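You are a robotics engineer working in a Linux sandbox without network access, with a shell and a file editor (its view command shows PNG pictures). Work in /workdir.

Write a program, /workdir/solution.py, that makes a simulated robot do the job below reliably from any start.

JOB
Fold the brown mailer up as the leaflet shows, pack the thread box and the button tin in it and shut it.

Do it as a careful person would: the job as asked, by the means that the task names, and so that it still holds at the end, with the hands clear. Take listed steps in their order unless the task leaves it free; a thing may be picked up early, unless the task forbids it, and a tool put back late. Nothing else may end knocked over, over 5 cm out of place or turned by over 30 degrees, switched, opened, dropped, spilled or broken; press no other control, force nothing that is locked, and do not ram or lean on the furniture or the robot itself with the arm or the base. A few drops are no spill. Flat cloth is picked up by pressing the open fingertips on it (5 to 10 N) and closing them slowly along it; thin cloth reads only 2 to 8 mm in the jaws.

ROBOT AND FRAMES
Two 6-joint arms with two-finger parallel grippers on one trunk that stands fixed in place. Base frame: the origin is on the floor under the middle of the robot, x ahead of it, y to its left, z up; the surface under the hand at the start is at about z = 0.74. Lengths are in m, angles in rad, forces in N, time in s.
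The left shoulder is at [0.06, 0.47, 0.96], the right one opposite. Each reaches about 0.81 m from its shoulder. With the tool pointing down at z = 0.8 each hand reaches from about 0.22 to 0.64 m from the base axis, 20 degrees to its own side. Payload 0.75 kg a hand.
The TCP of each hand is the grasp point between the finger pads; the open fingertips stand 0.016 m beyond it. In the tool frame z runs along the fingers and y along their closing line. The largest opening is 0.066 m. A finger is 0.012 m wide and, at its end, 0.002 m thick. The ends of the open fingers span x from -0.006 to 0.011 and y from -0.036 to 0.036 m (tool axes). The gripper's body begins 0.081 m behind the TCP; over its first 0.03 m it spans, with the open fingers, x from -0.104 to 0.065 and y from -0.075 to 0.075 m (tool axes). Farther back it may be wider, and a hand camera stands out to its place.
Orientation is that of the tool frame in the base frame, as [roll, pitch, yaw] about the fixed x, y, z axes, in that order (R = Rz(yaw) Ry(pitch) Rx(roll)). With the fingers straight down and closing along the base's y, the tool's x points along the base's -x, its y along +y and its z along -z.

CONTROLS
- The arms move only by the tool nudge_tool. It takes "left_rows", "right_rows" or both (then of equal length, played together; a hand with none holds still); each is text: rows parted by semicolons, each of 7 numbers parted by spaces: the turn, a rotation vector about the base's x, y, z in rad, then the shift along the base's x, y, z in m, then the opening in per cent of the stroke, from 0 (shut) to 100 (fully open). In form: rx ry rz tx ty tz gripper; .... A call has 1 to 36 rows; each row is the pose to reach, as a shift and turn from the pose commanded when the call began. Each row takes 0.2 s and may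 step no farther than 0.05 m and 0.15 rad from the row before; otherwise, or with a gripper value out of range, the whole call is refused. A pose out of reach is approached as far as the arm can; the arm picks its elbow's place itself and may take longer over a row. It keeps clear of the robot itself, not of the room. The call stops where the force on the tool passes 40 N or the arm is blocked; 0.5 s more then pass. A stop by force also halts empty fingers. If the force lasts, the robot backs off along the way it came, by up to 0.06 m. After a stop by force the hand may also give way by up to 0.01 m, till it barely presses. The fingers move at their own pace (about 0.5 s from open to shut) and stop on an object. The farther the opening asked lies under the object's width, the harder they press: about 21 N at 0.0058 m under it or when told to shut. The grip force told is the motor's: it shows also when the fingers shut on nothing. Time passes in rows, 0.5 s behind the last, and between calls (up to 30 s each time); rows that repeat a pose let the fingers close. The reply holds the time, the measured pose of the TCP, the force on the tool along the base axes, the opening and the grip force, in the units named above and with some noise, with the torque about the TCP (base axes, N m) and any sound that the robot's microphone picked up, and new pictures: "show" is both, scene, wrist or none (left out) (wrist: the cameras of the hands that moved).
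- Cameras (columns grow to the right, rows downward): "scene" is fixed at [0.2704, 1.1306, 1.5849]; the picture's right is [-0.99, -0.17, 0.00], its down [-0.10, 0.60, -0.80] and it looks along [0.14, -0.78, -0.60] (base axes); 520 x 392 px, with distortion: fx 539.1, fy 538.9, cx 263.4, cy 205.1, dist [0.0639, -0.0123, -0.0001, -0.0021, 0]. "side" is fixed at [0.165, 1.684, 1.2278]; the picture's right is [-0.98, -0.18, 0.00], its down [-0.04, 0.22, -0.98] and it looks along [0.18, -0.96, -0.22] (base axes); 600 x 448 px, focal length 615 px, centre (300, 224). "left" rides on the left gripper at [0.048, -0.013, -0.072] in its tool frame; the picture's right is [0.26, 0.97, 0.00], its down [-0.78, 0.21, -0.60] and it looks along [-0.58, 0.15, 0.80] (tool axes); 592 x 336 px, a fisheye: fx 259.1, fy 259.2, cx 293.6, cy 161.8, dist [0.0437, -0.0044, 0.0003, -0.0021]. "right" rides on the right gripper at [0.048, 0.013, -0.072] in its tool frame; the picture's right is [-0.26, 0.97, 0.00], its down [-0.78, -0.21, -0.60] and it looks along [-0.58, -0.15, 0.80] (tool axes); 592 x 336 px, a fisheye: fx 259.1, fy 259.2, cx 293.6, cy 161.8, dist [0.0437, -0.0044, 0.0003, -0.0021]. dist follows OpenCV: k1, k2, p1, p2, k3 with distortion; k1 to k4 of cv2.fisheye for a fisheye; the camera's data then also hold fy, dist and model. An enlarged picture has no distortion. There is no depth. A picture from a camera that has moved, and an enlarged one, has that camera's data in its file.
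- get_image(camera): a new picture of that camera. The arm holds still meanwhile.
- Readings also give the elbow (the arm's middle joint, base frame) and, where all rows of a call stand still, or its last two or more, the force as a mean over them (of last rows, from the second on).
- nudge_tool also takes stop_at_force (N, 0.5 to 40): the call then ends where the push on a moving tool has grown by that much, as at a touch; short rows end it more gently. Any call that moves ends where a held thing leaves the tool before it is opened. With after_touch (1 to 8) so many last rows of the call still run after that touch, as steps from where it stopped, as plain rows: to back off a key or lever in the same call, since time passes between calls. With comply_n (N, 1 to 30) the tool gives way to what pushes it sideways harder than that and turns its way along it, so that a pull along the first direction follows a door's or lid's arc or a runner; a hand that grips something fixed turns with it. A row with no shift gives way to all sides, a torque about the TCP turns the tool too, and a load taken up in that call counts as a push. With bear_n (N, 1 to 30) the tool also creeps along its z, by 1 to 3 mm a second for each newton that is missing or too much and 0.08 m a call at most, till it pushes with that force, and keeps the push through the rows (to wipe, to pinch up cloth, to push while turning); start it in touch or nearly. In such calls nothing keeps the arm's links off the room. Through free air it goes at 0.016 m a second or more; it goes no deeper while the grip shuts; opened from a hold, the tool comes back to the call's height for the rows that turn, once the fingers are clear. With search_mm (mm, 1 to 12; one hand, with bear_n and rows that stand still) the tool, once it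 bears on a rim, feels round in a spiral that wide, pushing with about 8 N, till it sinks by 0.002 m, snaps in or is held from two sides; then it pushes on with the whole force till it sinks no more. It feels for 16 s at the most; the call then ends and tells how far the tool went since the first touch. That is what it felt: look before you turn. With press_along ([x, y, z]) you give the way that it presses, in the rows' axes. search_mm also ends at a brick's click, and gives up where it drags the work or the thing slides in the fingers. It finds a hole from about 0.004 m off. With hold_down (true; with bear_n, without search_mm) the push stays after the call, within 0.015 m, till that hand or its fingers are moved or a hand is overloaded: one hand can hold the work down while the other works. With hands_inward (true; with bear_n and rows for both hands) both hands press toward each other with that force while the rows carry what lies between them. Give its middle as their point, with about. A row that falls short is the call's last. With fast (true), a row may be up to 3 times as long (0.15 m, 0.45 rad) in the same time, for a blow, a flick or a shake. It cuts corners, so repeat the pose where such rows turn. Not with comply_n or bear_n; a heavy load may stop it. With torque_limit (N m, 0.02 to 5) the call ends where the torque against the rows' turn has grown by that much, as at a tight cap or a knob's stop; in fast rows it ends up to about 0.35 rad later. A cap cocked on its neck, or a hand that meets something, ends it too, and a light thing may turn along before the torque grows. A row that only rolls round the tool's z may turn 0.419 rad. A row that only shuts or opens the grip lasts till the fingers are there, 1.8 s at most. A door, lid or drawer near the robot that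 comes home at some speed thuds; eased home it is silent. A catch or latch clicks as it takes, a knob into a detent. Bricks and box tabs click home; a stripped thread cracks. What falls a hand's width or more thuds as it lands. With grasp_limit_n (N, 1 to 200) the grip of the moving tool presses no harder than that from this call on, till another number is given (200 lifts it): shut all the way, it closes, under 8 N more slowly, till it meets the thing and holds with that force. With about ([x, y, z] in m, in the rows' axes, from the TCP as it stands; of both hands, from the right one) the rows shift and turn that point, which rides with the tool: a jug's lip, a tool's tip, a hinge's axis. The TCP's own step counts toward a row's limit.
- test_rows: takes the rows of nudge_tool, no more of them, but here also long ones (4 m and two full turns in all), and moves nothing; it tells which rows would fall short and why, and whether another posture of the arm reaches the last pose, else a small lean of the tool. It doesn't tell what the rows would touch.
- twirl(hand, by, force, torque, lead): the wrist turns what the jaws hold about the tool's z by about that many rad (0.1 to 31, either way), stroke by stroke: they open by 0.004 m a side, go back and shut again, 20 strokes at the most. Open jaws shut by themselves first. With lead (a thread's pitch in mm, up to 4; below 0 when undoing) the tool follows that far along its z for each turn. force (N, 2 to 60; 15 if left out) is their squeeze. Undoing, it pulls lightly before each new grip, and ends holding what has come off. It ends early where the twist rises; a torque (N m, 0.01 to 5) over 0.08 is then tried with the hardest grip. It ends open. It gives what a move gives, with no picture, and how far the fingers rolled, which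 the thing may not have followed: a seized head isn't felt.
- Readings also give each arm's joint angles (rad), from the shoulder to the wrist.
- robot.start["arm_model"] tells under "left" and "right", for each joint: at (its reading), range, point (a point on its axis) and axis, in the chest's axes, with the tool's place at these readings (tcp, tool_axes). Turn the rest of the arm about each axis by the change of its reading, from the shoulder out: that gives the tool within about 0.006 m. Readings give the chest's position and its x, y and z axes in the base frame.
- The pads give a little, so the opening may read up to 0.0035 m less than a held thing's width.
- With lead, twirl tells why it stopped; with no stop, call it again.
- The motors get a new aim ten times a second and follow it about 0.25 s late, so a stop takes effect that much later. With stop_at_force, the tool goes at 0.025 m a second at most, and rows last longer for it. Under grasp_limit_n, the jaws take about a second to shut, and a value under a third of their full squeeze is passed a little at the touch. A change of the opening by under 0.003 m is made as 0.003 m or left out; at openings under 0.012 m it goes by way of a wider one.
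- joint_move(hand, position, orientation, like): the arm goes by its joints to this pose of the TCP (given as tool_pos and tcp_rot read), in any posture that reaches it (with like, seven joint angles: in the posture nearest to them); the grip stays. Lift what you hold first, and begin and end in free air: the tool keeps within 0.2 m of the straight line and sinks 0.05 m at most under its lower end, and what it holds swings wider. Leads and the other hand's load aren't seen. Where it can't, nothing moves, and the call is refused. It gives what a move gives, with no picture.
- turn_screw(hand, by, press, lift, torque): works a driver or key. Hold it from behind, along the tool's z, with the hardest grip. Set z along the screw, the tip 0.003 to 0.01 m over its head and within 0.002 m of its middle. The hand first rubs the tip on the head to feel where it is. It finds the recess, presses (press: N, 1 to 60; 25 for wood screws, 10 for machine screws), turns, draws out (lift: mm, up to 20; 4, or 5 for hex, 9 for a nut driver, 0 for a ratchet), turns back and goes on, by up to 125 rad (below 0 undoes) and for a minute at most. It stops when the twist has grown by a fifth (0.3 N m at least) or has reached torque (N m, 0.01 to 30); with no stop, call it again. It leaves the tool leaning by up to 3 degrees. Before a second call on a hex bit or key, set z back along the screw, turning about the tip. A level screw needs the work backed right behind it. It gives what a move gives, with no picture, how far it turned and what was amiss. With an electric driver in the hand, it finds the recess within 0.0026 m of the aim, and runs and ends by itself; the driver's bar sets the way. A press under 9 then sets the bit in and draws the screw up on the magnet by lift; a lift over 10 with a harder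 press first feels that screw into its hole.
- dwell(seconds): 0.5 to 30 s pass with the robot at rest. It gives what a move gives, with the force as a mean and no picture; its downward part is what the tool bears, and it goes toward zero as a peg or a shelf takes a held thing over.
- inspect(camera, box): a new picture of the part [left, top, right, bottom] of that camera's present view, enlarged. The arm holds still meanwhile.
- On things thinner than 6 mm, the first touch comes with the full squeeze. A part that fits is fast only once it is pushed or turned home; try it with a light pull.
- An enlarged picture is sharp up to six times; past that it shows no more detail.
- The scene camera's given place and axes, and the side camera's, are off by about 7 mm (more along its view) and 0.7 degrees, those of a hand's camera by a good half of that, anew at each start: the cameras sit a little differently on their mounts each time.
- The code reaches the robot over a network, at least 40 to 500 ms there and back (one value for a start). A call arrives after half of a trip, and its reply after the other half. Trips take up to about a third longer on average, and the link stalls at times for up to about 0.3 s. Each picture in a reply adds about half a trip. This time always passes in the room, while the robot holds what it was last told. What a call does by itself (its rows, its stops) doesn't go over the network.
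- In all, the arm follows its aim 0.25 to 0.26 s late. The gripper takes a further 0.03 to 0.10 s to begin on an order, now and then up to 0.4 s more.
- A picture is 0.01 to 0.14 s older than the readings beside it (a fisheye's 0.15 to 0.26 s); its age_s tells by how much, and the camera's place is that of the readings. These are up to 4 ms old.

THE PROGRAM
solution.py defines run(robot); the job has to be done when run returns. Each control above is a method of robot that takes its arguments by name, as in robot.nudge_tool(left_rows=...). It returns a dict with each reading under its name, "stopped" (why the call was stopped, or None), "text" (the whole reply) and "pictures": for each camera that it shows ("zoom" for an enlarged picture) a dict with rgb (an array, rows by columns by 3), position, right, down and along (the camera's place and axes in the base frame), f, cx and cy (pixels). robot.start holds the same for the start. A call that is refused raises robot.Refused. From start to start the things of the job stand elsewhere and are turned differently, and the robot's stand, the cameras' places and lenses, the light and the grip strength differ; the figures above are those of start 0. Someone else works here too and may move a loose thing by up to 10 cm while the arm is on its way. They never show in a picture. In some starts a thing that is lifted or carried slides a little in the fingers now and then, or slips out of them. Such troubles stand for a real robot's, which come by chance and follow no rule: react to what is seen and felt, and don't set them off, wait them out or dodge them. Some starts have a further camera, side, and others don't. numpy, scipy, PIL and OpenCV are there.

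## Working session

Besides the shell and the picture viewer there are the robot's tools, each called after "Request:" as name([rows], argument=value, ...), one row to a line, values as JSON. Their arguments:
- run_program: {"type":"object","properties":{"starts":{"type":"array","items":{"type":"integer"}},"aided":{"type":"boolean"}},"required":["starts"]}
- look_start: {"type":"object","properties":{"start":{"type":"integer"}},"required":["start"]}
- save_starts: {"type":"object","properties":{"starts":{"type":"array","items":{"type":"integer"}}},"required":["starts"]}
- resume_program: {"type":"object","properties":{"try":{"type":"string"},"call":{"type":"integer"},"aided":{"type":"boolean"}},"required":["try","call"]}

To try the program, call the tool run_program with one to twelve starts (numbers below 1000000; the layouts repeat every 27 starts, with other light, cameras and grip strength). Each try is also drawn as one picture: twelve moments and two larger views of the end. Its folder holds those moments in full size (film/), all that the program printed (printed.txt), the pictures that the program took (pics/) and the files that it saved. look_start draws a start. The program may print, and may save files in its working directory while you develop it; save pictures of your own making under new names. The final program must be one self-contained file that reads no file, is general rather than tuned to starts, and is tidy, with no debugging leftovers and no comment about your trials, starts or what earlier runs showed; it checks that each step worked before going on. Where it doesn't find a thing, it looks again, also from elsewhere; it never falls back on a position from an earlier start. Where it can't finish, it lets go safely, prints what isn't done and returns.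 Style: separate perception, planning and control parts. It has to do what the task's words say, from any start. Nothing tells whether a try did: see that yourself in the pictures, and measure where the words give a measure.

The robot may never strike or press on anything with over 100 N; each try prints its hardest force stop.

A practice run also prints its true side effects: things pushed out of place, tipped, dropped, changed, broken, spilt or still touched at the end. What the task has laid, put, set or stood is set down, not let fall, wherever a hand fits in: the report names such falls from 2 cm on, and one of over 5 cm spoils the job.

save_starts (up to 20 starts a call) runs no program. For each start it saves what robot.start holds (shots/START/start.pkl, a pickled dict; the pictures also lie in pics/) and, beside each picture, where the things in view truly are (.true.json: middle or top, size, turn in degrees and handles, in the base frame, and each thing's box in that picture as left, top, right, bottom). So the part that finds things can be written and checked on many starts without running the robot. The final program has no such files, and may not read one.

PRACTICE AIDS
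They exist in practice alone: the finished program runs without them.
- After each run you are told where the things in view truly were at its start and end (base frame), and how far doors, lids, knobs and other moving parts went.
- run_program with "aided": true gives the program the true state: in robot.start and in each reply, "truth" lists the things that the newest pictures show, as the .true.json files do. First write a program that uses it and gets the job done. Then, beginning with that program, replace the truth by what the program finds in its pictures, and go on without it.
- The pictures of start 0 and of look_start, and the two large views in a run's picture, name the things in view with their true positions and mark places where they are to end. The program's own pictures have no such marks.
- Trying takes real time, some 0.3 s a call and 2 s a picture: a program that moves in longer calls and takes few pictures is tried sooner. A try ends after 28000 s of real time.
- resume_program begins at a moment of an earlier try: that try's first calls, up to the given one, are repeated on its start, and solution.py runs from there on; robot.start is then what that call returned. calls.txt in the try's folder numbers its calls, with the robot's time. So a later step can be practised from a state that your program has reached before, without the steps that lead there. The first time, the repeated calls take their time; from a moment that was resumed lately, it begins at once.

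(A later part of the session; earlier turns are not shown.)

```bash
cd /workdir && cat src/d_planning.py src/e_control.py
```

```text
# ---------------------------------------------------------------- planning

def survey_poses(hand, mailer):
    """Poses that show the blank to a hand's camera from differing postures."""
    spot = apply(mailer, [0.03, 0.03 * SIDES[hand.side], 0])
    way = spot - hand.kinematics.shoulder
    facing = rot(UP * np.arctan2(way[1], way[0]))
    poses = []
    for back, aside, spin, distance in [(10, 0, 0, 0.14), (35, -20, 60, 0.12), (0, 15, 100, 0.11),
                                        (35, 0, 0, 0.09), (30, 25, -50, 0.12), (5, -20, -100, 0.11)]:
        for more in range(0, 60, 5):
            rotation = facing @ attitude((-back - more, aside), spin)
            tip = pose(rotation, spot - rotation[:, 2] * (distance + more * MM))
            if hand.margin(tip) > 0.1 and tip[2, 3] > TABLE_Z + 0.06:
                poses.append(tip)
                break
    return poses


def drawn_back(tip, distance):
    return shifted(tip, -distance * tip[:3, 2])


def ease(hand, way):
    """How safely a hand can follow straight lines through the poses; below 0 it cannot."""
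    tips = [between(a, b, part) for a, b in zip(way, way[1:]) for part in (0, 0.25, 0.5, 0.75)] + [way[-1]]
    rows = [hand.joints_for(tip) for tip in tips]
    margin = min(hand.kinematics.margin(joints) for joints in rows)
    if margin < 0 or np.abs(np.diff(rows + rows[-1:], axis=0)).max() > 0.7:
        return -1.0
    return min(margin, 10 * min(platform_distance(hand_points(tip, OPENING)) for tip in tips) - 0.01)


def easiest(options, rate, enough=0.15):
    """The first option that rates well enough, else the best."""
    best = (0.0, None)
    for option in options:
        rating = rate(option)
        if rating >= enough:
            return option
        best = max(best, (rating, option), key=lambda pair: pair[0])
    if best[1] is None:
        raise Failure("a place is out of the hand's reach")
    return best[1]


def arm_solid(hand, joints):
    """Points of a hand and its forearm, and their radii."""
    tip, axes = hand.tip_at(joints), hand.kinematics.chain(joints)[1]
    points = np.vstack([hand_points(tip, hand.grip * OPENING / 100), apply(tip, hand.load)])
    forearm = np.linspace(axes[2], axes[4], 10)
    return np.vstack([points, forearm]), np.r_[np.zeros(len(points)), np.full(len(forearm), 0.04)]


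def clearance(hand, joints, mailer, other):
    """The least distance of an arm from the mailer, the other arm, the platform and low things on the table."""
    (points, radii), (others, other_radii) = arm_solid(hand, joints), arm_solid(other, other.aim)
    gaps, nearest = cKDTree(others).query(points)
    return min((mailer.distance(points) - radii).min(), (gaps - radii - other_radii[nearest]).min(),
               platform_distance(points), points[:, 2].min() - TABLE_Z - 0.02)


def rest_pose(hand):
    side = SIDES[hand.side]
    return pose(attitude(spin=-30 * side), (0.34, 0.33 * side, 0.98))


def watch_poses(hand, mailer):
    """Poses beside the mailer from which the hand's camera sees all of it, the best first."""
    side, (x, y) = SIDES[hand.side], mailer.frame[:2, 3]
    poses = [pose(attitude((15, 45 * side), -15 * side), (x + 0.01, y + 0.125 * side, TABLE_Z + 0.21)),
             pose(attitude((0, 15 * side), -50 * side), (np.clip(x - 0.05, 0.28, 0.34), y + 0.2 * side, TABLE_Z + 0.225)),
             rest_pose(hand)]
    return [tip for tip in poses if hand.margin(tip) > 0.08]


def look_down_pose(hand, spot):
    """A pose that shows a spot on the table to the hand's camera, clear of its fingers."""
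    way = np.append(unit((hand.kinematics.shoulder - spot)[:2]), 0)
    rotations = [attitude(lean * way[:2], spin) for lean in (15, 30, 45) for spin in (180, 90 * SIDES[hand.side])]
    return easiest([drawn_back(pose(rotation, spot), 0.19) for rotation in rotations], hand.margin)


def front_grasp(hand, mailer, angle):
    """The pose in which a hand straddles the front wall, when this stands at that angle."""
    side = SIDES[hand.side]
    return mailer.tool((-51.5 - 48 / np.tan(np.radians(angle)), 28 * side, 42), (0, 38 if side > 0 else -45), -90 * side)


def front_ease(hand, mailer, target):
    grasp = front_grasp(hand, mailer, mailer.angles["front"])
    return ease(hand, [drawn_back(grasp, 0.045), grasp, front_grasp(hand, Mailer(target), 90)])


def way_down(mailer, hold):
    """Poses that bring the fingertips down on the flat card at a spot, with a lean and a spin."""
    over = mailer.tool((*hold[0], 12), *hold[1:])
    return [shifted(drawn_back(over, 0.04), 0.03 * UP), over, shifted(over, -9 * MM * UP)]


def drag_hold(hand, mailer, target):
    holds = [((25, v), (0, lean), -90) for lean in (0, 15, 30) for v in (0, 35)]
    return easiest(holds, lambda hold: min(ease(hand, way_down(m, hold)) for m in (mailer, Mailer(target))))


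def choose_grasp(hand, good):
    """A grasp across a good, leaning if it can as the hand must lean in the mailer."""
    grasps = [good.frame @ pose(rot(UP * np.radians(turn)) @ attitude((-lean, 0), 180), 7 * MM * UP)
              for lean in (17, 9, 0) for turn in range(0, 360, 30 if good.round else 180)]
    return easiest(grasps, lambda grasp: ease(hand, [shifted(grasp, 0.08 * UP), grasp]), 0.25)


def work_places(table_edge, z):
    """Where the mailer is to lie for prising up its front wall, for the work on its flat sides and for
    the rest: clear of the platform, the table's edge and the tray, and within both hands' reach."""
    far, near = max(0.355, table_edge + 0.14), max(0.355, table_edge + 0.07)
    return [flat_pose(x, y, 0, z) for x, y in ((far, 0.215), (near, 0.215), (near, 0.095 - (near - 0.355) / 2))]


def lies_at(mailer, place, distance, degrees):
    offset = inverse(place) @ mailer.frame
    return np.linalg.norm(offset[:2, 3]) < distance and abs(rotvec(offset[:3, :3])[2]) < np.radians(degrees)


def behind_back_wall(angle, radius, v, gap):
    """A point in mm behind the back wall or the lid, when these stand at that angle."""
    sine, cosine = np.sin(np.radians(angle)), np.cos(np.radians(angle))
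    return 51.5 + radius * cosine + gap * sine, v, radius * sine - gap * cosine


def plan_travel(hand, tip, mailer, other):
    """Postures through which a hand gets to a pose, by the joints' direct ways, without touching anything."""
    side, here = SIDES[hand.side], hand.goal
    aside = [shifted(end, shift) for shift in ([0, 0, 0.06], [0, 0.08 * side, 0.06], [0, 0.15 * side, 0.12]) for end in (here, tip)]
    pairs = list(zip(aside[::2], aside[1::2]))
    routes = [()] + [(via,) for via in aside] + pairs + [(rest_pose(hand),)] + [(a, rest_pose(hand), b) for a, b in pairs]
    routes = [[hand.joints_for(stop) for stop in (*route, tip)] for route in routes]
    routes = [route for route in routes if min(map(hand.kinematics.margin, route)) > 0]

    def room(route):
        return min(clearance(hand, joints, mailer, other)
                   for a, b in zip([hand.aim] + route, route) for joints in np.linspace(a, b, int(np.abs(b - a).max() / 0.1) + 3))

    if not routes:
        raise Failure(f"the {hand.side} hand cannot reach {np.round(tip[:3, 3], 2)}")
    at_ends = min(clearance(hand, joints, mailer, other) for joints in (hand.aim, routes[0][-1]))
    return easiest(routes, lambda route: 1 + room(route), 1 + min(0.015, at_ends - 2 * MM))


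EAR_ATTITUDES = {"left back ear": ((-18, 47), -180), "right back ear": ((-12, -47), 0),
                 "left front ear": ((15, 45), -180), "right front ear": ((12, -47), 210)}

SEARCH_SPOTS = np.array([(x, y, TABLE_Z) for x, y in ((0.4, -0.2), (0.33, -0.07), (0.5, -0.1), (0.5, -0.33), (0.3, -0.35), (0.36, 0.1))])


# ---------------------------------------------------------------- control: the arms

FRICTION = np.array([3, 13, 11, 6, 8, 8]) * 1e-3  # how far each joint trails its command, rad
STIFFNESS = np.array([45, 265, 227, 10.4, 37, 10.4])  # N m a radian
MOST_TRIM = np.array([0.08, 0.03, 0.03, 0.2, 0.08, 0.08])  # as much as some 10 N at the fingertips need
ROW_TIME = 0.2


def step_length(a, b):
    """The step between two poses, as a part of the longest that a row may take."""
    return max(np.linalg.norm((b - a)[:3, 3]) / 0.048, np.linalg.norm(rotvec(b[:3, :3] @ a[:3, :3].T)) / 0.145)


def short_steps(commands, steps):
    """The steps (for each hand a pose and a grip), with the too long ones split."""
    out = []
    for step in steps:
        parts = int(max(step_length(commands[hand], step[hand][0]) for hand in step)) + 1
        out += [{hand: (between(commands[hand], goal, (i + 1) / parts), grip) for hand, (goal, grip) in step.items()}
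                for i in range(parts)]
        commands = {hand: goal for hand, (goal, _) in step.items()}
    return out


class Hand:
    """One arm. Poses given to it are true poses of the point between the fingertips."""

    def __init__(self, side, start):
        self.side = side
        self.kinematics = Kinematics(start, side)
        self.offsets, self.trim, self.heading = np.zeros(6), np.zeros(6), np.zeros(6)
        self.push, self.pushing_finger = np.zeros(3), 0
        self.load = np.zeros((0, 3))  # points of what the hand carries
        self.read(start)
        self.aim, self.grip = self.joints.copy(), 100.0
        self.told_mount = inverse(self.kinematics.forward(self.joints)) @ Picture(start["pictures"][side]).told
        self.mount = self.seen_mount = self.told_mount
        self.mount_weight = np.diag(1 / MOUNT_SPREAD)
        self.command = self.kinematics.forward(self.joints + self.sag(self.joints))

    def read(self, reply):
        self.joints = np.array(reply[f"{self.side}_joint angles"])[Kinematics.JOINTS]
        self.width = reply[f"{self.side}_gripper_width"]
        self.force = np.array(reply[f"{self.side}_ft_force"])

    def tip_at(self, joints):
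        return self.kinematics.forward(joints + self.offsets) @ pose(position=TIP)

    def joints_for(self, tip):
        joints = self.kinematics.solve(tip @ pose(position=-TIP))
        return None if joints is None else joints - self.offsets

    def margin(self, tip):
        return self.kinematics.margin(self.joints_for(tip))

    @property
    def tip(self):
        return self.tip_at(self.joints)

    @property
    def goal(self):
        return self.tip_at(self.aim)

    @property
    def camera(self):
        return self.kinematics.forward(self.joints + self.offsets) @ self.mount

    def parts(self):
        """Points of the convex parts of hand and forearm, as they stand."""
        elbow, _, wrist = self.kinematics.chain(self.joints)[1][2:5]
        forearm = np.linspace(elbow, wrist, 6)[:, None] + 0.04 * np.vstack([np.eye(3), -np.eye(3)])
        return hand_parts(self.tip, self.width) + [forearm.reshape(-1, 3)]

    def sag(self, joints):
        """What to add to the joints' command against their sagging under the arm's weight."""
        upper, fore = np.sin(joints[1] + self.kinematics.crook), np.sin(joints[1] + joints[2])
        return -np.array([0, 0.012 * upper + 0.009 * fore, 0.007 * fore, 0, 0, 0])

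    def strain(self, joints):
        """What to add to the joints' command so that the pushing finger exerts its push."""
        lever = self.kinematics.forward(joints)[:3, :3] @ (TIP + [0, self.pushing_finger * self.width / 2, 0])
        return self.kinematics.jacobian(joints).T @ np.r_[self.push, np.cross(lever, self.push)] / STIFFNESS

    def command_for(self, joints):
        """Take `joints` as the next aim; the pose to command for it, leading each joint by its friction."""
        self.heading = np.clip(self.heading + (joints - self.aim) / (0.03 if self.push.any() else 0.003), -1, 1)
        self.aim = joints
        return self.kinematics.forward(joints + self.sag(joints) + self.strain(joints) + self.trim + FRICTION * self.heading)

    def rows(self, steps):
        """The text of one call's rows, from pairs of a pose to command and a grip."""
        begin, self.command = self.command, steps[-1][0]
        rows = [(*rotvec(c[:3, :3] @ begin[:3, :3].T), *(c - begin)[:3, 3], grip) for c, grip in steps]
        return ";".join(" ".join(f"{x:.6f}" for x in row) for row in rows)

    def halted(self):
        """A stop has made the measured pose the commanded one."""
        self.aim, self.command = self.joints.copy(), self.kinematics.forward(self.joints)
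        self.trim, self.push = np.zeros(6), np.zeros(3)

    def correct(self, bearing, gain=0.8):
        """Trim the command by what the hand misses of its aim, except along the direction it bears on."""
        level = self.joints_for(shifted(self.goal, bearing * (bearing @ (self.tip - self.goal)[:3, 3])))
        miss = (self.aim if level is None else level) - self.joints
        overshot = (miss * self.heading < 0) & (np.abs(miss) > 0.002)
        self.heading = np.where(overshot, -np.sign(self.heading), self.heading)
        self.trim = np.clip(self.trim + gain * miss * np.where(overshot, 0.5, 1), -MOST_TRIM, MOST_TRIM)

    def row_counts(self, tips, speed):
        counts = []
        for a, b in zip([self.goal, *tips], tips):
            turn = np.linalg.norm(rotvec(b[:3, :3] @ a[:3, :3].T))
            way = max(np.linalg.norm((b - a)[:3, 3]), turn * 0.1)
            counts.append(max(1, int(np.ceil(max(way / (speed * ROW_TIME), turn / 0.1) - 0.01))))
        return counts

    def line(self, tips, speed=0.1):
        """Joint angles, row by row, along straight lines through the poses."""
        rows = [self.joints_for(between(a, b, (k + 1) / count))
                for a, b, count in zip([self.goal, *tips], tips, self.row_counts(tips, speed)) for k in range(count)]
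        if min(self.kinematics.margin(joints) for joints in rows) < 0:
            raise Failure(f"the {self.side} hand cannot reach {np.round(tips[-1][:3, 3], 3)}")
        return rows

    def swing(self, postures):
        """Joint angles, row by row, on the joints' direct ways through the postures."""
        rows = []
        for a, b in zip([self.aim] + postures, postures):
            rates = [self.kinematics.jacobian(joints) @ (b - a) for joints in np.linspace(a, b, 5)]
            count = int(max(max(np.linalg.norm(r[:3]) / 0.033, np.linalg.norm(r[3:]) / 0.11) for r in rates)) + 1
            rows += list(np.linspace(a, b, count + 1)[1:])
        return rows


class Arms:
    """Both arms and the cameras."""

    def __init__(self, robot):
        self.robot = robot
        self.hands = {side: Hand(side, robot.start) for side in SIDES}
        self.left, self.right = self.hands["left"], self.hands["right"]
        self.reply, self.clicks = None, 0

    def call(self, control, **arguments):
        """Use one of the robot's moving controls and take in its readings."""
        try:
            self.reply = getattr(self.robot, control)(**arguments)
        except self.robot.Refused as refusal:
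            raise Stopped(f"a move was refused: {refusal}") from refusal
        self.clicks += "click" in (self.reply.get("heard") or "")
        for hand in self.hands.values():
            hand.read(self.reply)

    def anchor(self, hand, command=None):
        """Make the commanded pose known by giving it outright."""
        hand.command = hand.command_for(hand.aim) if command is None else command
        like = np.insert(hand.kinematics.solve(hand.command), 2, 0.0)
        self.call("joint_move", hand=hand.side, position=hand.command[:3, 3].tolist(), like=like.tolist(),
                  orientation=Rotation.from_matrix(hand.command[:3, :3]).as_euler("xyz").tolist())

    def play(self, paths, grips=None, **options):
        """Run rows of joint angles; `paths` maps hands to their rows, `grips` gives a grip for each row."""
        steps = []
        for k in range(max(len(path) for path in paths.values())):
            for hand in paths if grips is not None else ():
                hand.grip = grips[k]
            steps.append({hand: (hand.command_for(path[min(k, len(path) - 1)]), hand.grip) for hand, path in paths.items()})
        while steps:
            steps = short_steps({hand: hand.command for hand in steps[0]}, steps)
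            rows = {f"{hand.side}_rows": hand.rows([step[hand] for step in steps[:36]]) for hand in steps[0]}
            self.call("nudge_tool", **rows, **options)
            stopped, done = self.reply["stopped"] or "", 36
            if "left the tool" in stopped:
                done = int(stopped.split("row ")[1].split()[0])
                steps = self.take_up(steps, done)
            elif stopped or "out of reach" in self.reply["text"]:
                for hand in self.hands.values():
                    hand.halted()
                raise Stopped(stopped or "a hand could not follow its way")
            else:
                steps = steps[done:]

    def take_up(self, steps, done):
        """Card that slides between the fingers stops a call and resets both hands' commands: restore
        them, and give the steps that remain."""
        idle = {hand: (hand.command, hand.grip) for hand in self.hands.values() if hand not in steps[0]}
        for hand in idle:
            hand.command = hand.kinematics.forward(hand.joints)
        for hand, (command, _) in steps[done - 1].items():
            self.anchor(hand, command)
        return [{**step, **idle} for step in steps[done:] or steps[-1:]]

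    def move(self, hand, *tips, speed=0.1, widths=None, **options):
        """Go along straight lines through the poses, with the fingers `widths` apart at them."""
        grips = None
        if widths is not None:
            ends = np.cumsum([0, *hand.row_counts(tips, speed)])
            grips = np.interp(np.arange(ends[-1]) + 1, ends, [hand.grip, *(100 * np.array(widths) / OPENING)]).clip(0, 100)
        self.play({hand: hand.line(tips, speed)}, grips, **options)

    def other(self, hand):
        return self.right if hand is self.left else self.left

    def travel(self, hand, tip, mailer):
        """Go to a pose through free air."""
        hand.trim, hand.push = np.zeros(6), np.zeros(3)
        self.play({hand: hand.swing(plan_travel(hand, tip, mailer, self.other(hand)))})

    def set_grip(self, hand, width, **options):
        hand.grip = float(np.clip(100 * width / OPENING, 0, 100))
        self.play({hand: [hand.aim] * 3}, **options)

    def settle(self, hand, bearing=np.zeros(3)):
        """Trim the command until the hand is where it is aimed, except along the direction it bears on."""
        for _ in range(2):
            miss = (hand.tip - hand.goal)[:3, 3]
            if np.linalg.norm(miss - bearing * (bearing @ miss)) < 2 * MM:
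                break
            hand.correct(bearing)
            self.play({hand: [hand.aim]})

    def press(self, hand, force, finger=0, aside=0):
        """Bear down where the hand stands with about that force, and push with the vector `aside`."""
        hand.push, hand.pushing_finger = aside - UP * force, finger
        hand.heading = np.clip(hand.strain(hand.aim) / FRICTION, -1, 1)
        self.play({hand: [hand.aim] * 2})

    def wait(self, seconds):
        self.call("dwell", seconds=seconds)

    def look(self, hand):
        picture = Picture(self.robot.get_image(camera=hand.side)["pictures"][hand.side], hand.camera)
        picture.hide(hand.parts()[:2] + self.other(hand).parts())
        return picture

    def look_over_scene(self):
        picture = Picture(self.robot.get_image(camera="scene")["pictures"]["scene"])
        picture.hide(self.left.parts() + self.right.parts())
        return picture
```

```bash
cd /workdir && cat src/f_skills.py
```

```text
# ---------------------------------------------------------------- control: the moves on the mailer
# Points are in mm and attitudes in degrees, in the mailer's frame.

class Skills:
    def __init__(self, arms, mailer):
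        self.arms, self.mailer = arms, mailer

    def travel(self, hand, tip, width=None):
        if width is not None:
            hand.grip = 100 * width * MM / OPENING
        self.arms.travel(hand, tip, self.mailer)

    def follow(self, hand, stops, **options):
        """Go through pairs of a pose and an opening in mm."""
        self.arms.move(hand, *(tip for tip, _ in stops), widths=[width * MM for _, width in stops], **options)

    # Holding the mailer

    def touch_down(self, hand, hold, width, force):
        """Bear on the flat card with both fingertips; `hold` is a spot, a lean and a spin."""
        high, over, down = way_down(self.mailer, hold)
        self.travel(hand, high, width)
        self.arms.move(hand, over)
        self.arms.settle(hand)
        self.arms.move(hand, down, speed=0.02)
        self.arms.press(hand, force)

    def pinch(self, hand, force, *way):
        """Come down over a wall and take it by its faces."""
        self.travel(hand, drawn_back(way[0], 0.045), 32)
        self.arms.settle(hand)
        self.arms.move(hand, *way, speed=0.06)
        self.arms.set_grip(hand, 0, grasp_limit_n=force)
        if hand.width < 0.6 * MM:
            raise Failure("the fingers shut on nothing")

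    def hold_flat(self, hand):
        self.touch_down(hand, ((-15, -129), (0, -41), 89), 0, 13)

    def hold_front(self, hand):
        """Take the front wall, which sets it upright."""
        self.pinch(hand, 15, *(front_grasp(hand, self.mailer, angle) for angle in (self.mailer.angles["front"], 90)))
        self.mailer.angles["front"] = 88

    def hold_side(self, hand):
        """Take a finished side wall and bear down on it; the left hand stays clear of the folded wing."""
        u, lean, spin = (-22, 35, 0) if hand.side == "left" else (0, 17, 180)
        self.pinch(hand, FULL_GRIP, self.mailer.tool((u, 84 * SIDES[hand.side], 44), (-lean, 0), spin))
        self.arms.press(hand, 12)

    def let_go(self, hand):
        """Stop bearing down, open the fingers if they hold anything, and draw back."""
        arms = self.arms
        hand.push = np.zeros(3)
        if hand.goal[2, 3] < TABLE_Z + 10 * MM:
            arms.move(hand, shifted(hand.goal, 15 * MM * UP), speed=0.04)
        else:
            arms.play({hand: [hand.aim]})
            arms.set_grip(hand, max(hand.width, 0.026))
        arms.move(hand, drawn_back(hand.goal, 0.055))

    def withdraw(self, hand):
        """Get a hand clear of the work from wherever it stands; it keeps a good that it carries."""
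        if hand.width < 0.03:
            hand.load = np.zeros((0, 3))
        try:
            if len(hand.load):
                self.arms.move(hand, shifted(hand.goal, 0.05 * UP), speed=0.05)
            elif hand.goal[2, 3] < TABLE_Z + 0.2:
                self.let_go(hand)
        except Failure:
            self.arms.anchor(hand)

    def drag(self, hand, target):
        """Slide the flat blank along the table under both fingertips, which slip by a third in a turn."""
        arms, mailer = self.arms, self.mailer
        self.touch_down(hand, drag_hold(hand, mailer, target), 30, 11)
        end = target @ inverse(mailer.frame) @ hand.goal
        way, turn = (end - hand.goal)[:3, 3], rotvec(end[:3, :3] @ hand.goal[:3, :3].T)
        hand.push += 3.5 * way / max(np.linalg.norm(way), 0.02)
        arms.move(hand, turn_about(end[:3, 3], turn / 2) @ end, speed=0.05)
        arms.settle(hand, UP)
        mailer.frame = target
        self.let_go(hand)

    def slide(self, hand, target):
        """Slide the mailer to a place by the wall that the hand pinches, and bear down on it there."""
        arms, mailer = self.arms, self.mailer
        hand.push = np.zeros(3)
        arms.move(hand, target @ inverse(mailer.frame) @ hand.goal, speed=0.05)
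        arms.settle(hand)
        arms.press(hand, 10)
        mailer.frame = target

    def slip_under(self, hand, way):
        """The other hand lifts the mailer by its front wall while this one slips a finger under the card."""
        arms, holder = self.arms, self.arms.other(hand)
        self.travel(hand, way[0], 66)
        held, holder.push = holder.goal, np.zeros(3)
        roll = self.mailer.frame[:3, 0] * SIDES[hand.side] * np.radians(3.5)
        arms.move(holder, shifted(turn_about(held[:3, 3], roll) @ held, 18 * MM * UP), speed=0.03)
        arms.move(hand, *way[1:], speed=0.05)
        arms.move(holder, held, speed=0.03)
        arms.press(holder, 10)

    # Front and back wall

    def prise_front(self, hand):
        """Raise the flat front wall by its edge: one finger closes on the edge, the other bears
        on the floor behind the crease, and the hand turns about that one."""
        arms, mailer = self.arms, self.mailer
        near, far = -1, 1

        def tool(finger, u, z, turn):
            return mailer.tool((u, 24, z), (turn, 0), -90, finger * hand.width / 2 / MM)

        def height(finger):
            return apply(inverse(mailer.frame) @ hand.tip, [0, finger * hand.width / 2, 0])[2] / MM

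        self.travel(hand, mailer.tool((-84, 24, 50), (-4, 0), -90), 66)
        arms.move(hand, tool(near, -117, 6.5, -4), speed=0.06)
        arms.settle(hand)
        arms.move(hand, tool(near, -117, -3, -4), speed=0.02)
        table = height(near)
        arms.move(hand, tool(near, -116, table + 0.5, -4), tool(near, -109.5, table + 0.5, -4), speed=0.015)
        arms.settle(hand, UP)
        lean, pivot = -2.4, table + 3
        for _ in range(4):
            hand.aim = hand.joints_for(tool(far, -43.5, pivot, lean))
            arms.press(hand, 11, far, 2 * mailer.frame[:3, 0])
            pivot = height(far)
            step = pivot - height(near)
            if 2.3 < step < 3.3:
                break
            lean -= np.degrees((2.9 - step) * MM / OPENING)
        arms.set_grip(hand, 50 * MM, grasp_limit_n=5)
        if hand.width > 56 * MM:
            for rock in (0.7, 0):
                arms.play({hand: [hand.joints_for(tool(far, -43.5, pivot, lean + rock))] * 2})
            arms.move(hand, tool(far, -43.5, pivot, lean + 8), speed=0.015)
            lean = 40
            arms.move(hand, tool(far, -43.5, pivot, lean), speed=0.025)
            mailer.angles["front"] = 19
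        hand.push = np.zeros(3)
        arms.move(hand, tool(far, -47, pivot + 15, lean), speed=0.06)
        hand.grip = 100.0
        arms.move(hand, tool(far, -55, pivot + 55, 0))

    def fold_front(self, hand):
        """Sweep the front wall over, far past the right angle at which it is to rest, and hold it till the crease sets."""
        def fingers(*way):
            return [self.mailer.tool((u, -32, z), (0, 21), -90, -33.3) for u, z in way]

        self.travel(hand, *fingers((-118, 60)), 66)
        self.arms.move(hand, *fingers((-118, 20)))
        self.arms.settle(hand)
        self.arms.move(hand, *fingers((-118, 6), (-108, 8), (-98, 22), (-85, 34), (-72, 42), (-55, 47), (-36, 45),
                                      (-23, 36), (-13, 23)), speed=0.04)
        self.arms.wait(8)
        self.arms.move(hand, *fingers((-30, 42), (-55, 50), (-70, 55)), speed=0.05)
        self.arms.move(hand, *fingers((-70, 100)))
        self.mailer.angles["front"] = 82

    def slip_under_lid(self, hand):
        self.slip_under(hand, [self.mailer.tool((150, v, z), (0, 55), 0, 33.3)
                               for v, z in ((155, 45), (142, 3), (112, 1), (84, 0))])

    def lift_back(self, hand):
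        """With a finger under the lid, raise it and the back wall half way."""
        def finger(angle, v, lean, spin):
            return self.mailer.tool(behind_back_wall(angle, 93, v, 2.5), lean, spin, 33.3)

        way = [finger(*stop) for stop in ((5, 70, (0, 55), 0), (15, 58, (0, 55), -5), (30, 55, (0, 55), -20),
                                          (50, 55, (0, 55), -40), (70, 55, (0, 55), -60), (85, 58, (8, 52), -78))]
        self.arms.move(hand, *way, speed=0.05)
        self.arms.wait(4)
        self.arms.move(hand, way[4], way[3], finger(28, 55, (0, 55), -25), finger(28, 150, (0, 55), -25))
        self.mailer.angles["back"] = 42

    def fold_back(self, hand):
        """Push the raised back wall over by the lid, and hold it till the crease sets."""
        def fingers(*way):
            return [self.mailer.tool(behind_back_wall(angle, radius, v, 4), lean, spin) for angle, radius, v, lean, spin in way]

        self.travel(hand, *fingers((25, 95, 150, (20, 55), -60)), 0)
        self.arms.move(hand, *fingers((25, 95, 50, (20, 55), -60), (55, 95, 50, (20, 55), -60), (75, 95, 50, (25, 50), -70),
                                      (92, 93, 50, (28, 40), -80), (105, 90, 50, (25, 25), -90), (122, 87, 50, (15, 18), -90),
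                                      (135, 84, 50, (8, 15), -90), (152, 82, 50, (0, 10), -90)), speed=0.09)
        self.arms.wait(9)
        self.arms.move(hand, *fingers((135, 84, 50, (8, 15), -90), (105, 85, 50, (25, 25), -90), (80, 85, 50, (35, 35), -90),
                                      (65, 85, 50, (35, 40), -90), (65, 85, 150, (25, 35), -90)))
        self.mailer.angles.update({"back": 83, "lid": 4})

    def nudge_back(self, hand):
        """Straddle a flat wing and push the back wall upright by the lid; let it come back gently."""
        mailer, side = self.mailer, SIDES[hand.side]
        behind = 68 + 120 * np.tan(np.radians(90 - mailer.angles["back"]))

        def finger(u, v):
            return mailer.tool((u, v * side, 112), (0, 48 * side), -90 * side, 33 * side)

        self.travel(hand, finger(behind, 150), 66)
        self.arms.move(hand, finger(behind, 66))
        self.arms.move(hand, finger(44, 66), speed=0.04)
        self.arms.move(hand, finger(75, 66), speed=0.02)
        self.arms.move(hand, finger(90, 70), finger(90, 150))

    # Ears and sides

    def fold_ear(self, hand, end):
        """Push an ear round with the shut fingers, far past the right angle at which it is to rest."""
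        arms, mailer, side = self.arms, self.mailer, SIDES[hand.side]
        name, sense = f"{hand.side} {end} ear", 1 if end == "back" else -1
        lean, spin = EAR_ATTITUDES[name]

        def beside(angle, radius=35, gap=3):
            ear = panel_frames({**mailer.angles, name: angle})[name]
            return mailer.tool(apply(ear, np.array([sense * 73.5, side * (84.8 + radius), -gap]) * MM) / MM, lean, spin)

        self.travel(hand, beside(0, 75, 25), 0)
        arms.move(hand, beside(0, 40, 22))
        arms.settle(hand)
        arms.move(hand, *map(beside, (0, 30, 60, 90, 120, 140, 158)), speed=0.06)
        arms.wait(3)
        arms.move(hand, beside(140), beside(115), beside(85), beside(75, 38, 10), speed=0.08)
        mailer.angles.update({name: 88, end: min(mailer.angles[end], 76)})
        arms.move(hand, drawn_back(hand.goal, 0.06))

    def raise_side(self, hand):
        """Slip one open finger under a side and swing it upright."""
        side = SIDES[hand.side]

        def fingers(*way):
            return [self.mailer.tool((-12, side * (88.2 + radius * np.cos(np.radians(angle))), radius * np.sin(np.radians(angle))),
                                     (0, 42 * side), 0, 33.3 * side) for radius, angle in way]

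        self.slip_under(hand, fingers((150, 16), (138, 6), (126, 5), (113, 4)))
        self.arms.move(hand, *fingers((105, 15), (98, 30), (95, 50), (92, 75), (88, 96)), speed=0.08)
        self.arms.wait(3)
        self.arms.move(hand, *fingers((92, 80), (110, 55), (150, 40)))
        self.mailer.angles[f"{hand.side} outer"] = 48

    def roll_side(self, hand):
        """Push a raised side over its ears, straddle it and squeeze its two walls together."""
        side = SIDES[hand.side]

        def finger(v, z, width, spin=0, lean=0):
            return self.mailer.tool((-12, side * v, z), (-8, lean * side), (spin - 180) * side, side * width / 2), width

        self.travel(hand, *finger(200, 72, 66, 20))
        self.follow(hand, [finger(130, 85, 66, 12), finger(90, 92, 66, 5), finger(66, 97, 66), finger(54, 94, 66)], speed=0.07)
        self.follow(hand, [finger(44, 78, 64), finger(42, 61, 56), finger(45, 45, 47), finger(54, 31, 38)], speed=0.04)
        self.follow(hand, [finger(60, 20, 31), finger(65, 11, 25, 0, -4)], speed=0.03)
        hand.grip = 0.0
        self.arms.move(hand, finger(80, 11.5, 9.5, 0, 3)[0], speed=0.012, grasp_limit_n=FULL_GRIP)
        self.mailer.angles.update({f"{hand.side} {panel}": 90 for panel in ("outer", "top", "inner")})

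    def stroke_side(self, hand):
        """Stroke a rolled side downward under a light grip, which draws its tab into the slot."""
        arms, side = self.arms, SIDES[hand.side]
        high, low = (self.mailer.tool((-10, side * 85, z), (-8, 0), -180 * side) for z in (32, 21))
        hand.push = np.zeros(3)
        arms.set_grip(hand, 0.014)
        arms.move(hand, high, speed=0.05)
        arms.set_grip(hand, 0, grasp_limit_n=14)
        hand.push = -16 * UP
        arms.move(hand, low, speed=0.01)

    def press_back_ear(self, hand):
        """Take a back ear and bear down on it, which draws the back wall upright."""
        mailer, side = self.mailer, SIDES[hand.side]

        def grasp(angle):
            return mailer.moved_with("back", {"back": 90}, {"back": angle}).tool((20, 84.8 * side, 28), (-32, 0), -180 * side)

        self.pinch(hand, FULL_GRIP, grasp(mailer.angles["back"]))
        hand.push = -12 * UP
        self.arms.move(hand, grasp(93), speed=0.01)

    # Goods

    def pick_up(self, hand, good):
        arms, grasp = self.arms, choose_grasp(hand, good)
        self.travel(hand, shifted(grasp, 0.035 * UP), 66)
        arms.settle(hand)
        arms.move(hand, grasp, speed=0.05)
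        arms.set_grip(hand, good.size[1] + 4 * MM)
        arms.set_grip(hand, 0, grasp_limit_n=10)
        if not good.fills(hand.width):
            raise Failure(f"the fingers missed the {good.name}")
        hand.load = apply(inverse(grasp) @ good.frame, good.rims)
        arms.move(hand, shifted(grasp, 0.05 * UP))

    def put_in(self, hand, good):
        """Set the held good down on the mailer's floor, right of its middle."""
        arms = self.arms

        def over(rise, u=0):
            return self.mailer.tool((u, -22, 8.5 + rise), (-17, -3), 180)

        self.travel(hand, over(90, -22))
        if not good.fills(hand.width):
            hand.load = np.zeros((0, 3))
            raise Failure(f"the {good.name} slipped from the fingers")
        arms.move(hand, over(70))
        arms.settle(hand)
        arms.move(hand, over(10), speed=0.07)
        arms.settle(hand)
        arms.move(hand, over(-2), speed=0.02)
        arms.set_grip(hand, good.size[1] + 6 * MM)
        hand.load, good.frame = np.zeros((0, 3)), self.mailer.frame @ pose(position=(0, -22 * MM, CARD / 2))
        arms.move(hand, over(65))

    def push_left(self, hand):
        """Make room for the second good: the opening fingers slide the first one to the left."""
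        def spot(v, z, roll):
            return self.mailer.tool((0, v, z), (-17, -roll), 180)

        self.travel(hand, spot(-52, 72, 0), 0)
        self.arms.move(hand, spot(-52, 9, 0))
        self.follow(hand, [(spot(-17, 9, 4), 66)], speed=0.025, grasp_limit_n=FULL_GRIP)
        self.follow(hand, [(spot(-22, 15, 4), 55), (spot(-22, 85, 6), 55)])

    # Lid

    def fold_wing(self, hand):
        """Sweep a wing round with one finger, then squeeze it toward the lid with both.
        The finger leads the wing by as much as arm, lid and box give way."""
        side = SIDES[hand.side]

        def fingers(*way):
            stops = []
            for angle, radius, lead, width in way:
                sine, cosine = np.sin(np.radians(angle)), np.cos(np.radians(angle))
                spot = (51.5 - radius * sine - lead * cosine, side * (76.8 + radius * cosine - lead * sine), 114)
                stops.append((self.mailer.tool(spot, (0, 60 * side), -90 * side, -side * width / 2), width))
            return stops

        self.travel(hand, *fingers((0, 85, -20, 50))[0])
        self.follow(hand, fingers((0, 43, -16, 50)))
        self.arms.settle(hand)
        self.follow(hand, fingers((0, 43, 0, 50), (25, 43, 9, 50), (50, 43, 12, 54), (75, 42, 12, 54), (100, 40, 10, 46)),
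                    speed=0.04, grasp_limit_n=FULL_GRIP)
        self.follow(hand, fingers((125, 37, 5, 33), (150, 35, 0, 21)), speed=0.025)
        self.arms.wait(8)
        self.follow(hand, fingers((125, 36, -3, 38), (100, 38, -3, 48), (75, 42, -6, 50), (45, 75, -3, 50)), speed=0.06)
        self.mailer.angles[f"{hand.side} wing"] = 87

    def fold_tuck(self, hand):
        """Pinch the tuck flap from the side and turn it about its crease."""
        arms, mailer = self.arms, self.mailer

        def grasp(angle):
            tuck = mailer.moved_with("tuck", {"back": 90}, {**mailer.angles, "tuck": angle})
            return tuck.tool((51.5, -55, 189), (0, -88), -90)

        now = mailer.angles["tuck"]
        self.pinch(hand, FULL_GRIP, grasp(now))
        arms.move(hand, *map(grasp, np.linspace(now, 110, 6)[1:]), speed=0.06)
        arms.wait(4)
        arms.move(hand, grasp(85), grasp(65), speed=0.08)
        mailer.angles["tuck"] = 61
        arms.set_grip(hand, 0.03)
        arms.move(hand, drawn_back(hand.goal, 0.065))

    def shut_lid(self, hand):
        """Take lid and tuck flap across their corner, lead the flap in behind the front wall and press the lid down."""
        arms, mailer = self.arms, self.mailer

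        def spots(lid, tuck, radius=30):
            frames = panel_frames({"back": 90, "lid": lid, "tuck": tuck})
            return [apply(frames[name], np.array([210.2 + r, 15, -1.5]) * MM) / MM for name, r in (("tuck", radius), ("lid", -radius))]

        def on_tuck(lid, tuck, width, rise=0):
            return mailer.tool(spots(lid, tuck, 32)[0] + rise * UP, (15, 10), -90, -width / 2), width

        def on_both(lid, tuck):
            front, rear = spots(lid, tuck)
            return mailer.tool((front + rear) / 2, (90 - lid - tuck / 2, 0), -90), np.linalg.norm(front - rear)

        def on_lid(lid, lean, width, rise=0):
            return mailer.tool(spots(lid, 90)[1] + rise * UP, (-lean, 0), -90, width / 2), width

        self.travel(hand, *on_tuck(0, 60, 66, 30))
        arms.settle(hand)
        self.follow(hand, [on_tuck(0, 65, 66), on_tuck(6, 90, 60), on_tuck(14, 104, 48), on_both(22, 114)], speed=0.035)
        self.follow(hand, [on_both(35, 120), on_both(50, 120), on_both(60, 120), on_both(68, 118)], speed=0.035)
        self.follow(hand, [on_lid(72, 28, 50), on_lid(80, 15, 66), on_lid(92, 5, 66)], speed=0.03)
        arms.press(hand, 6, 1)
        arms.wait(8)
        hand.push = np.zeros(3)
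        self.follow(hand, [on_lid(90, 5, 66, 60)], speed=0.04)
        mailer.angles.update({"lid": 90, "tuck": 90})
```

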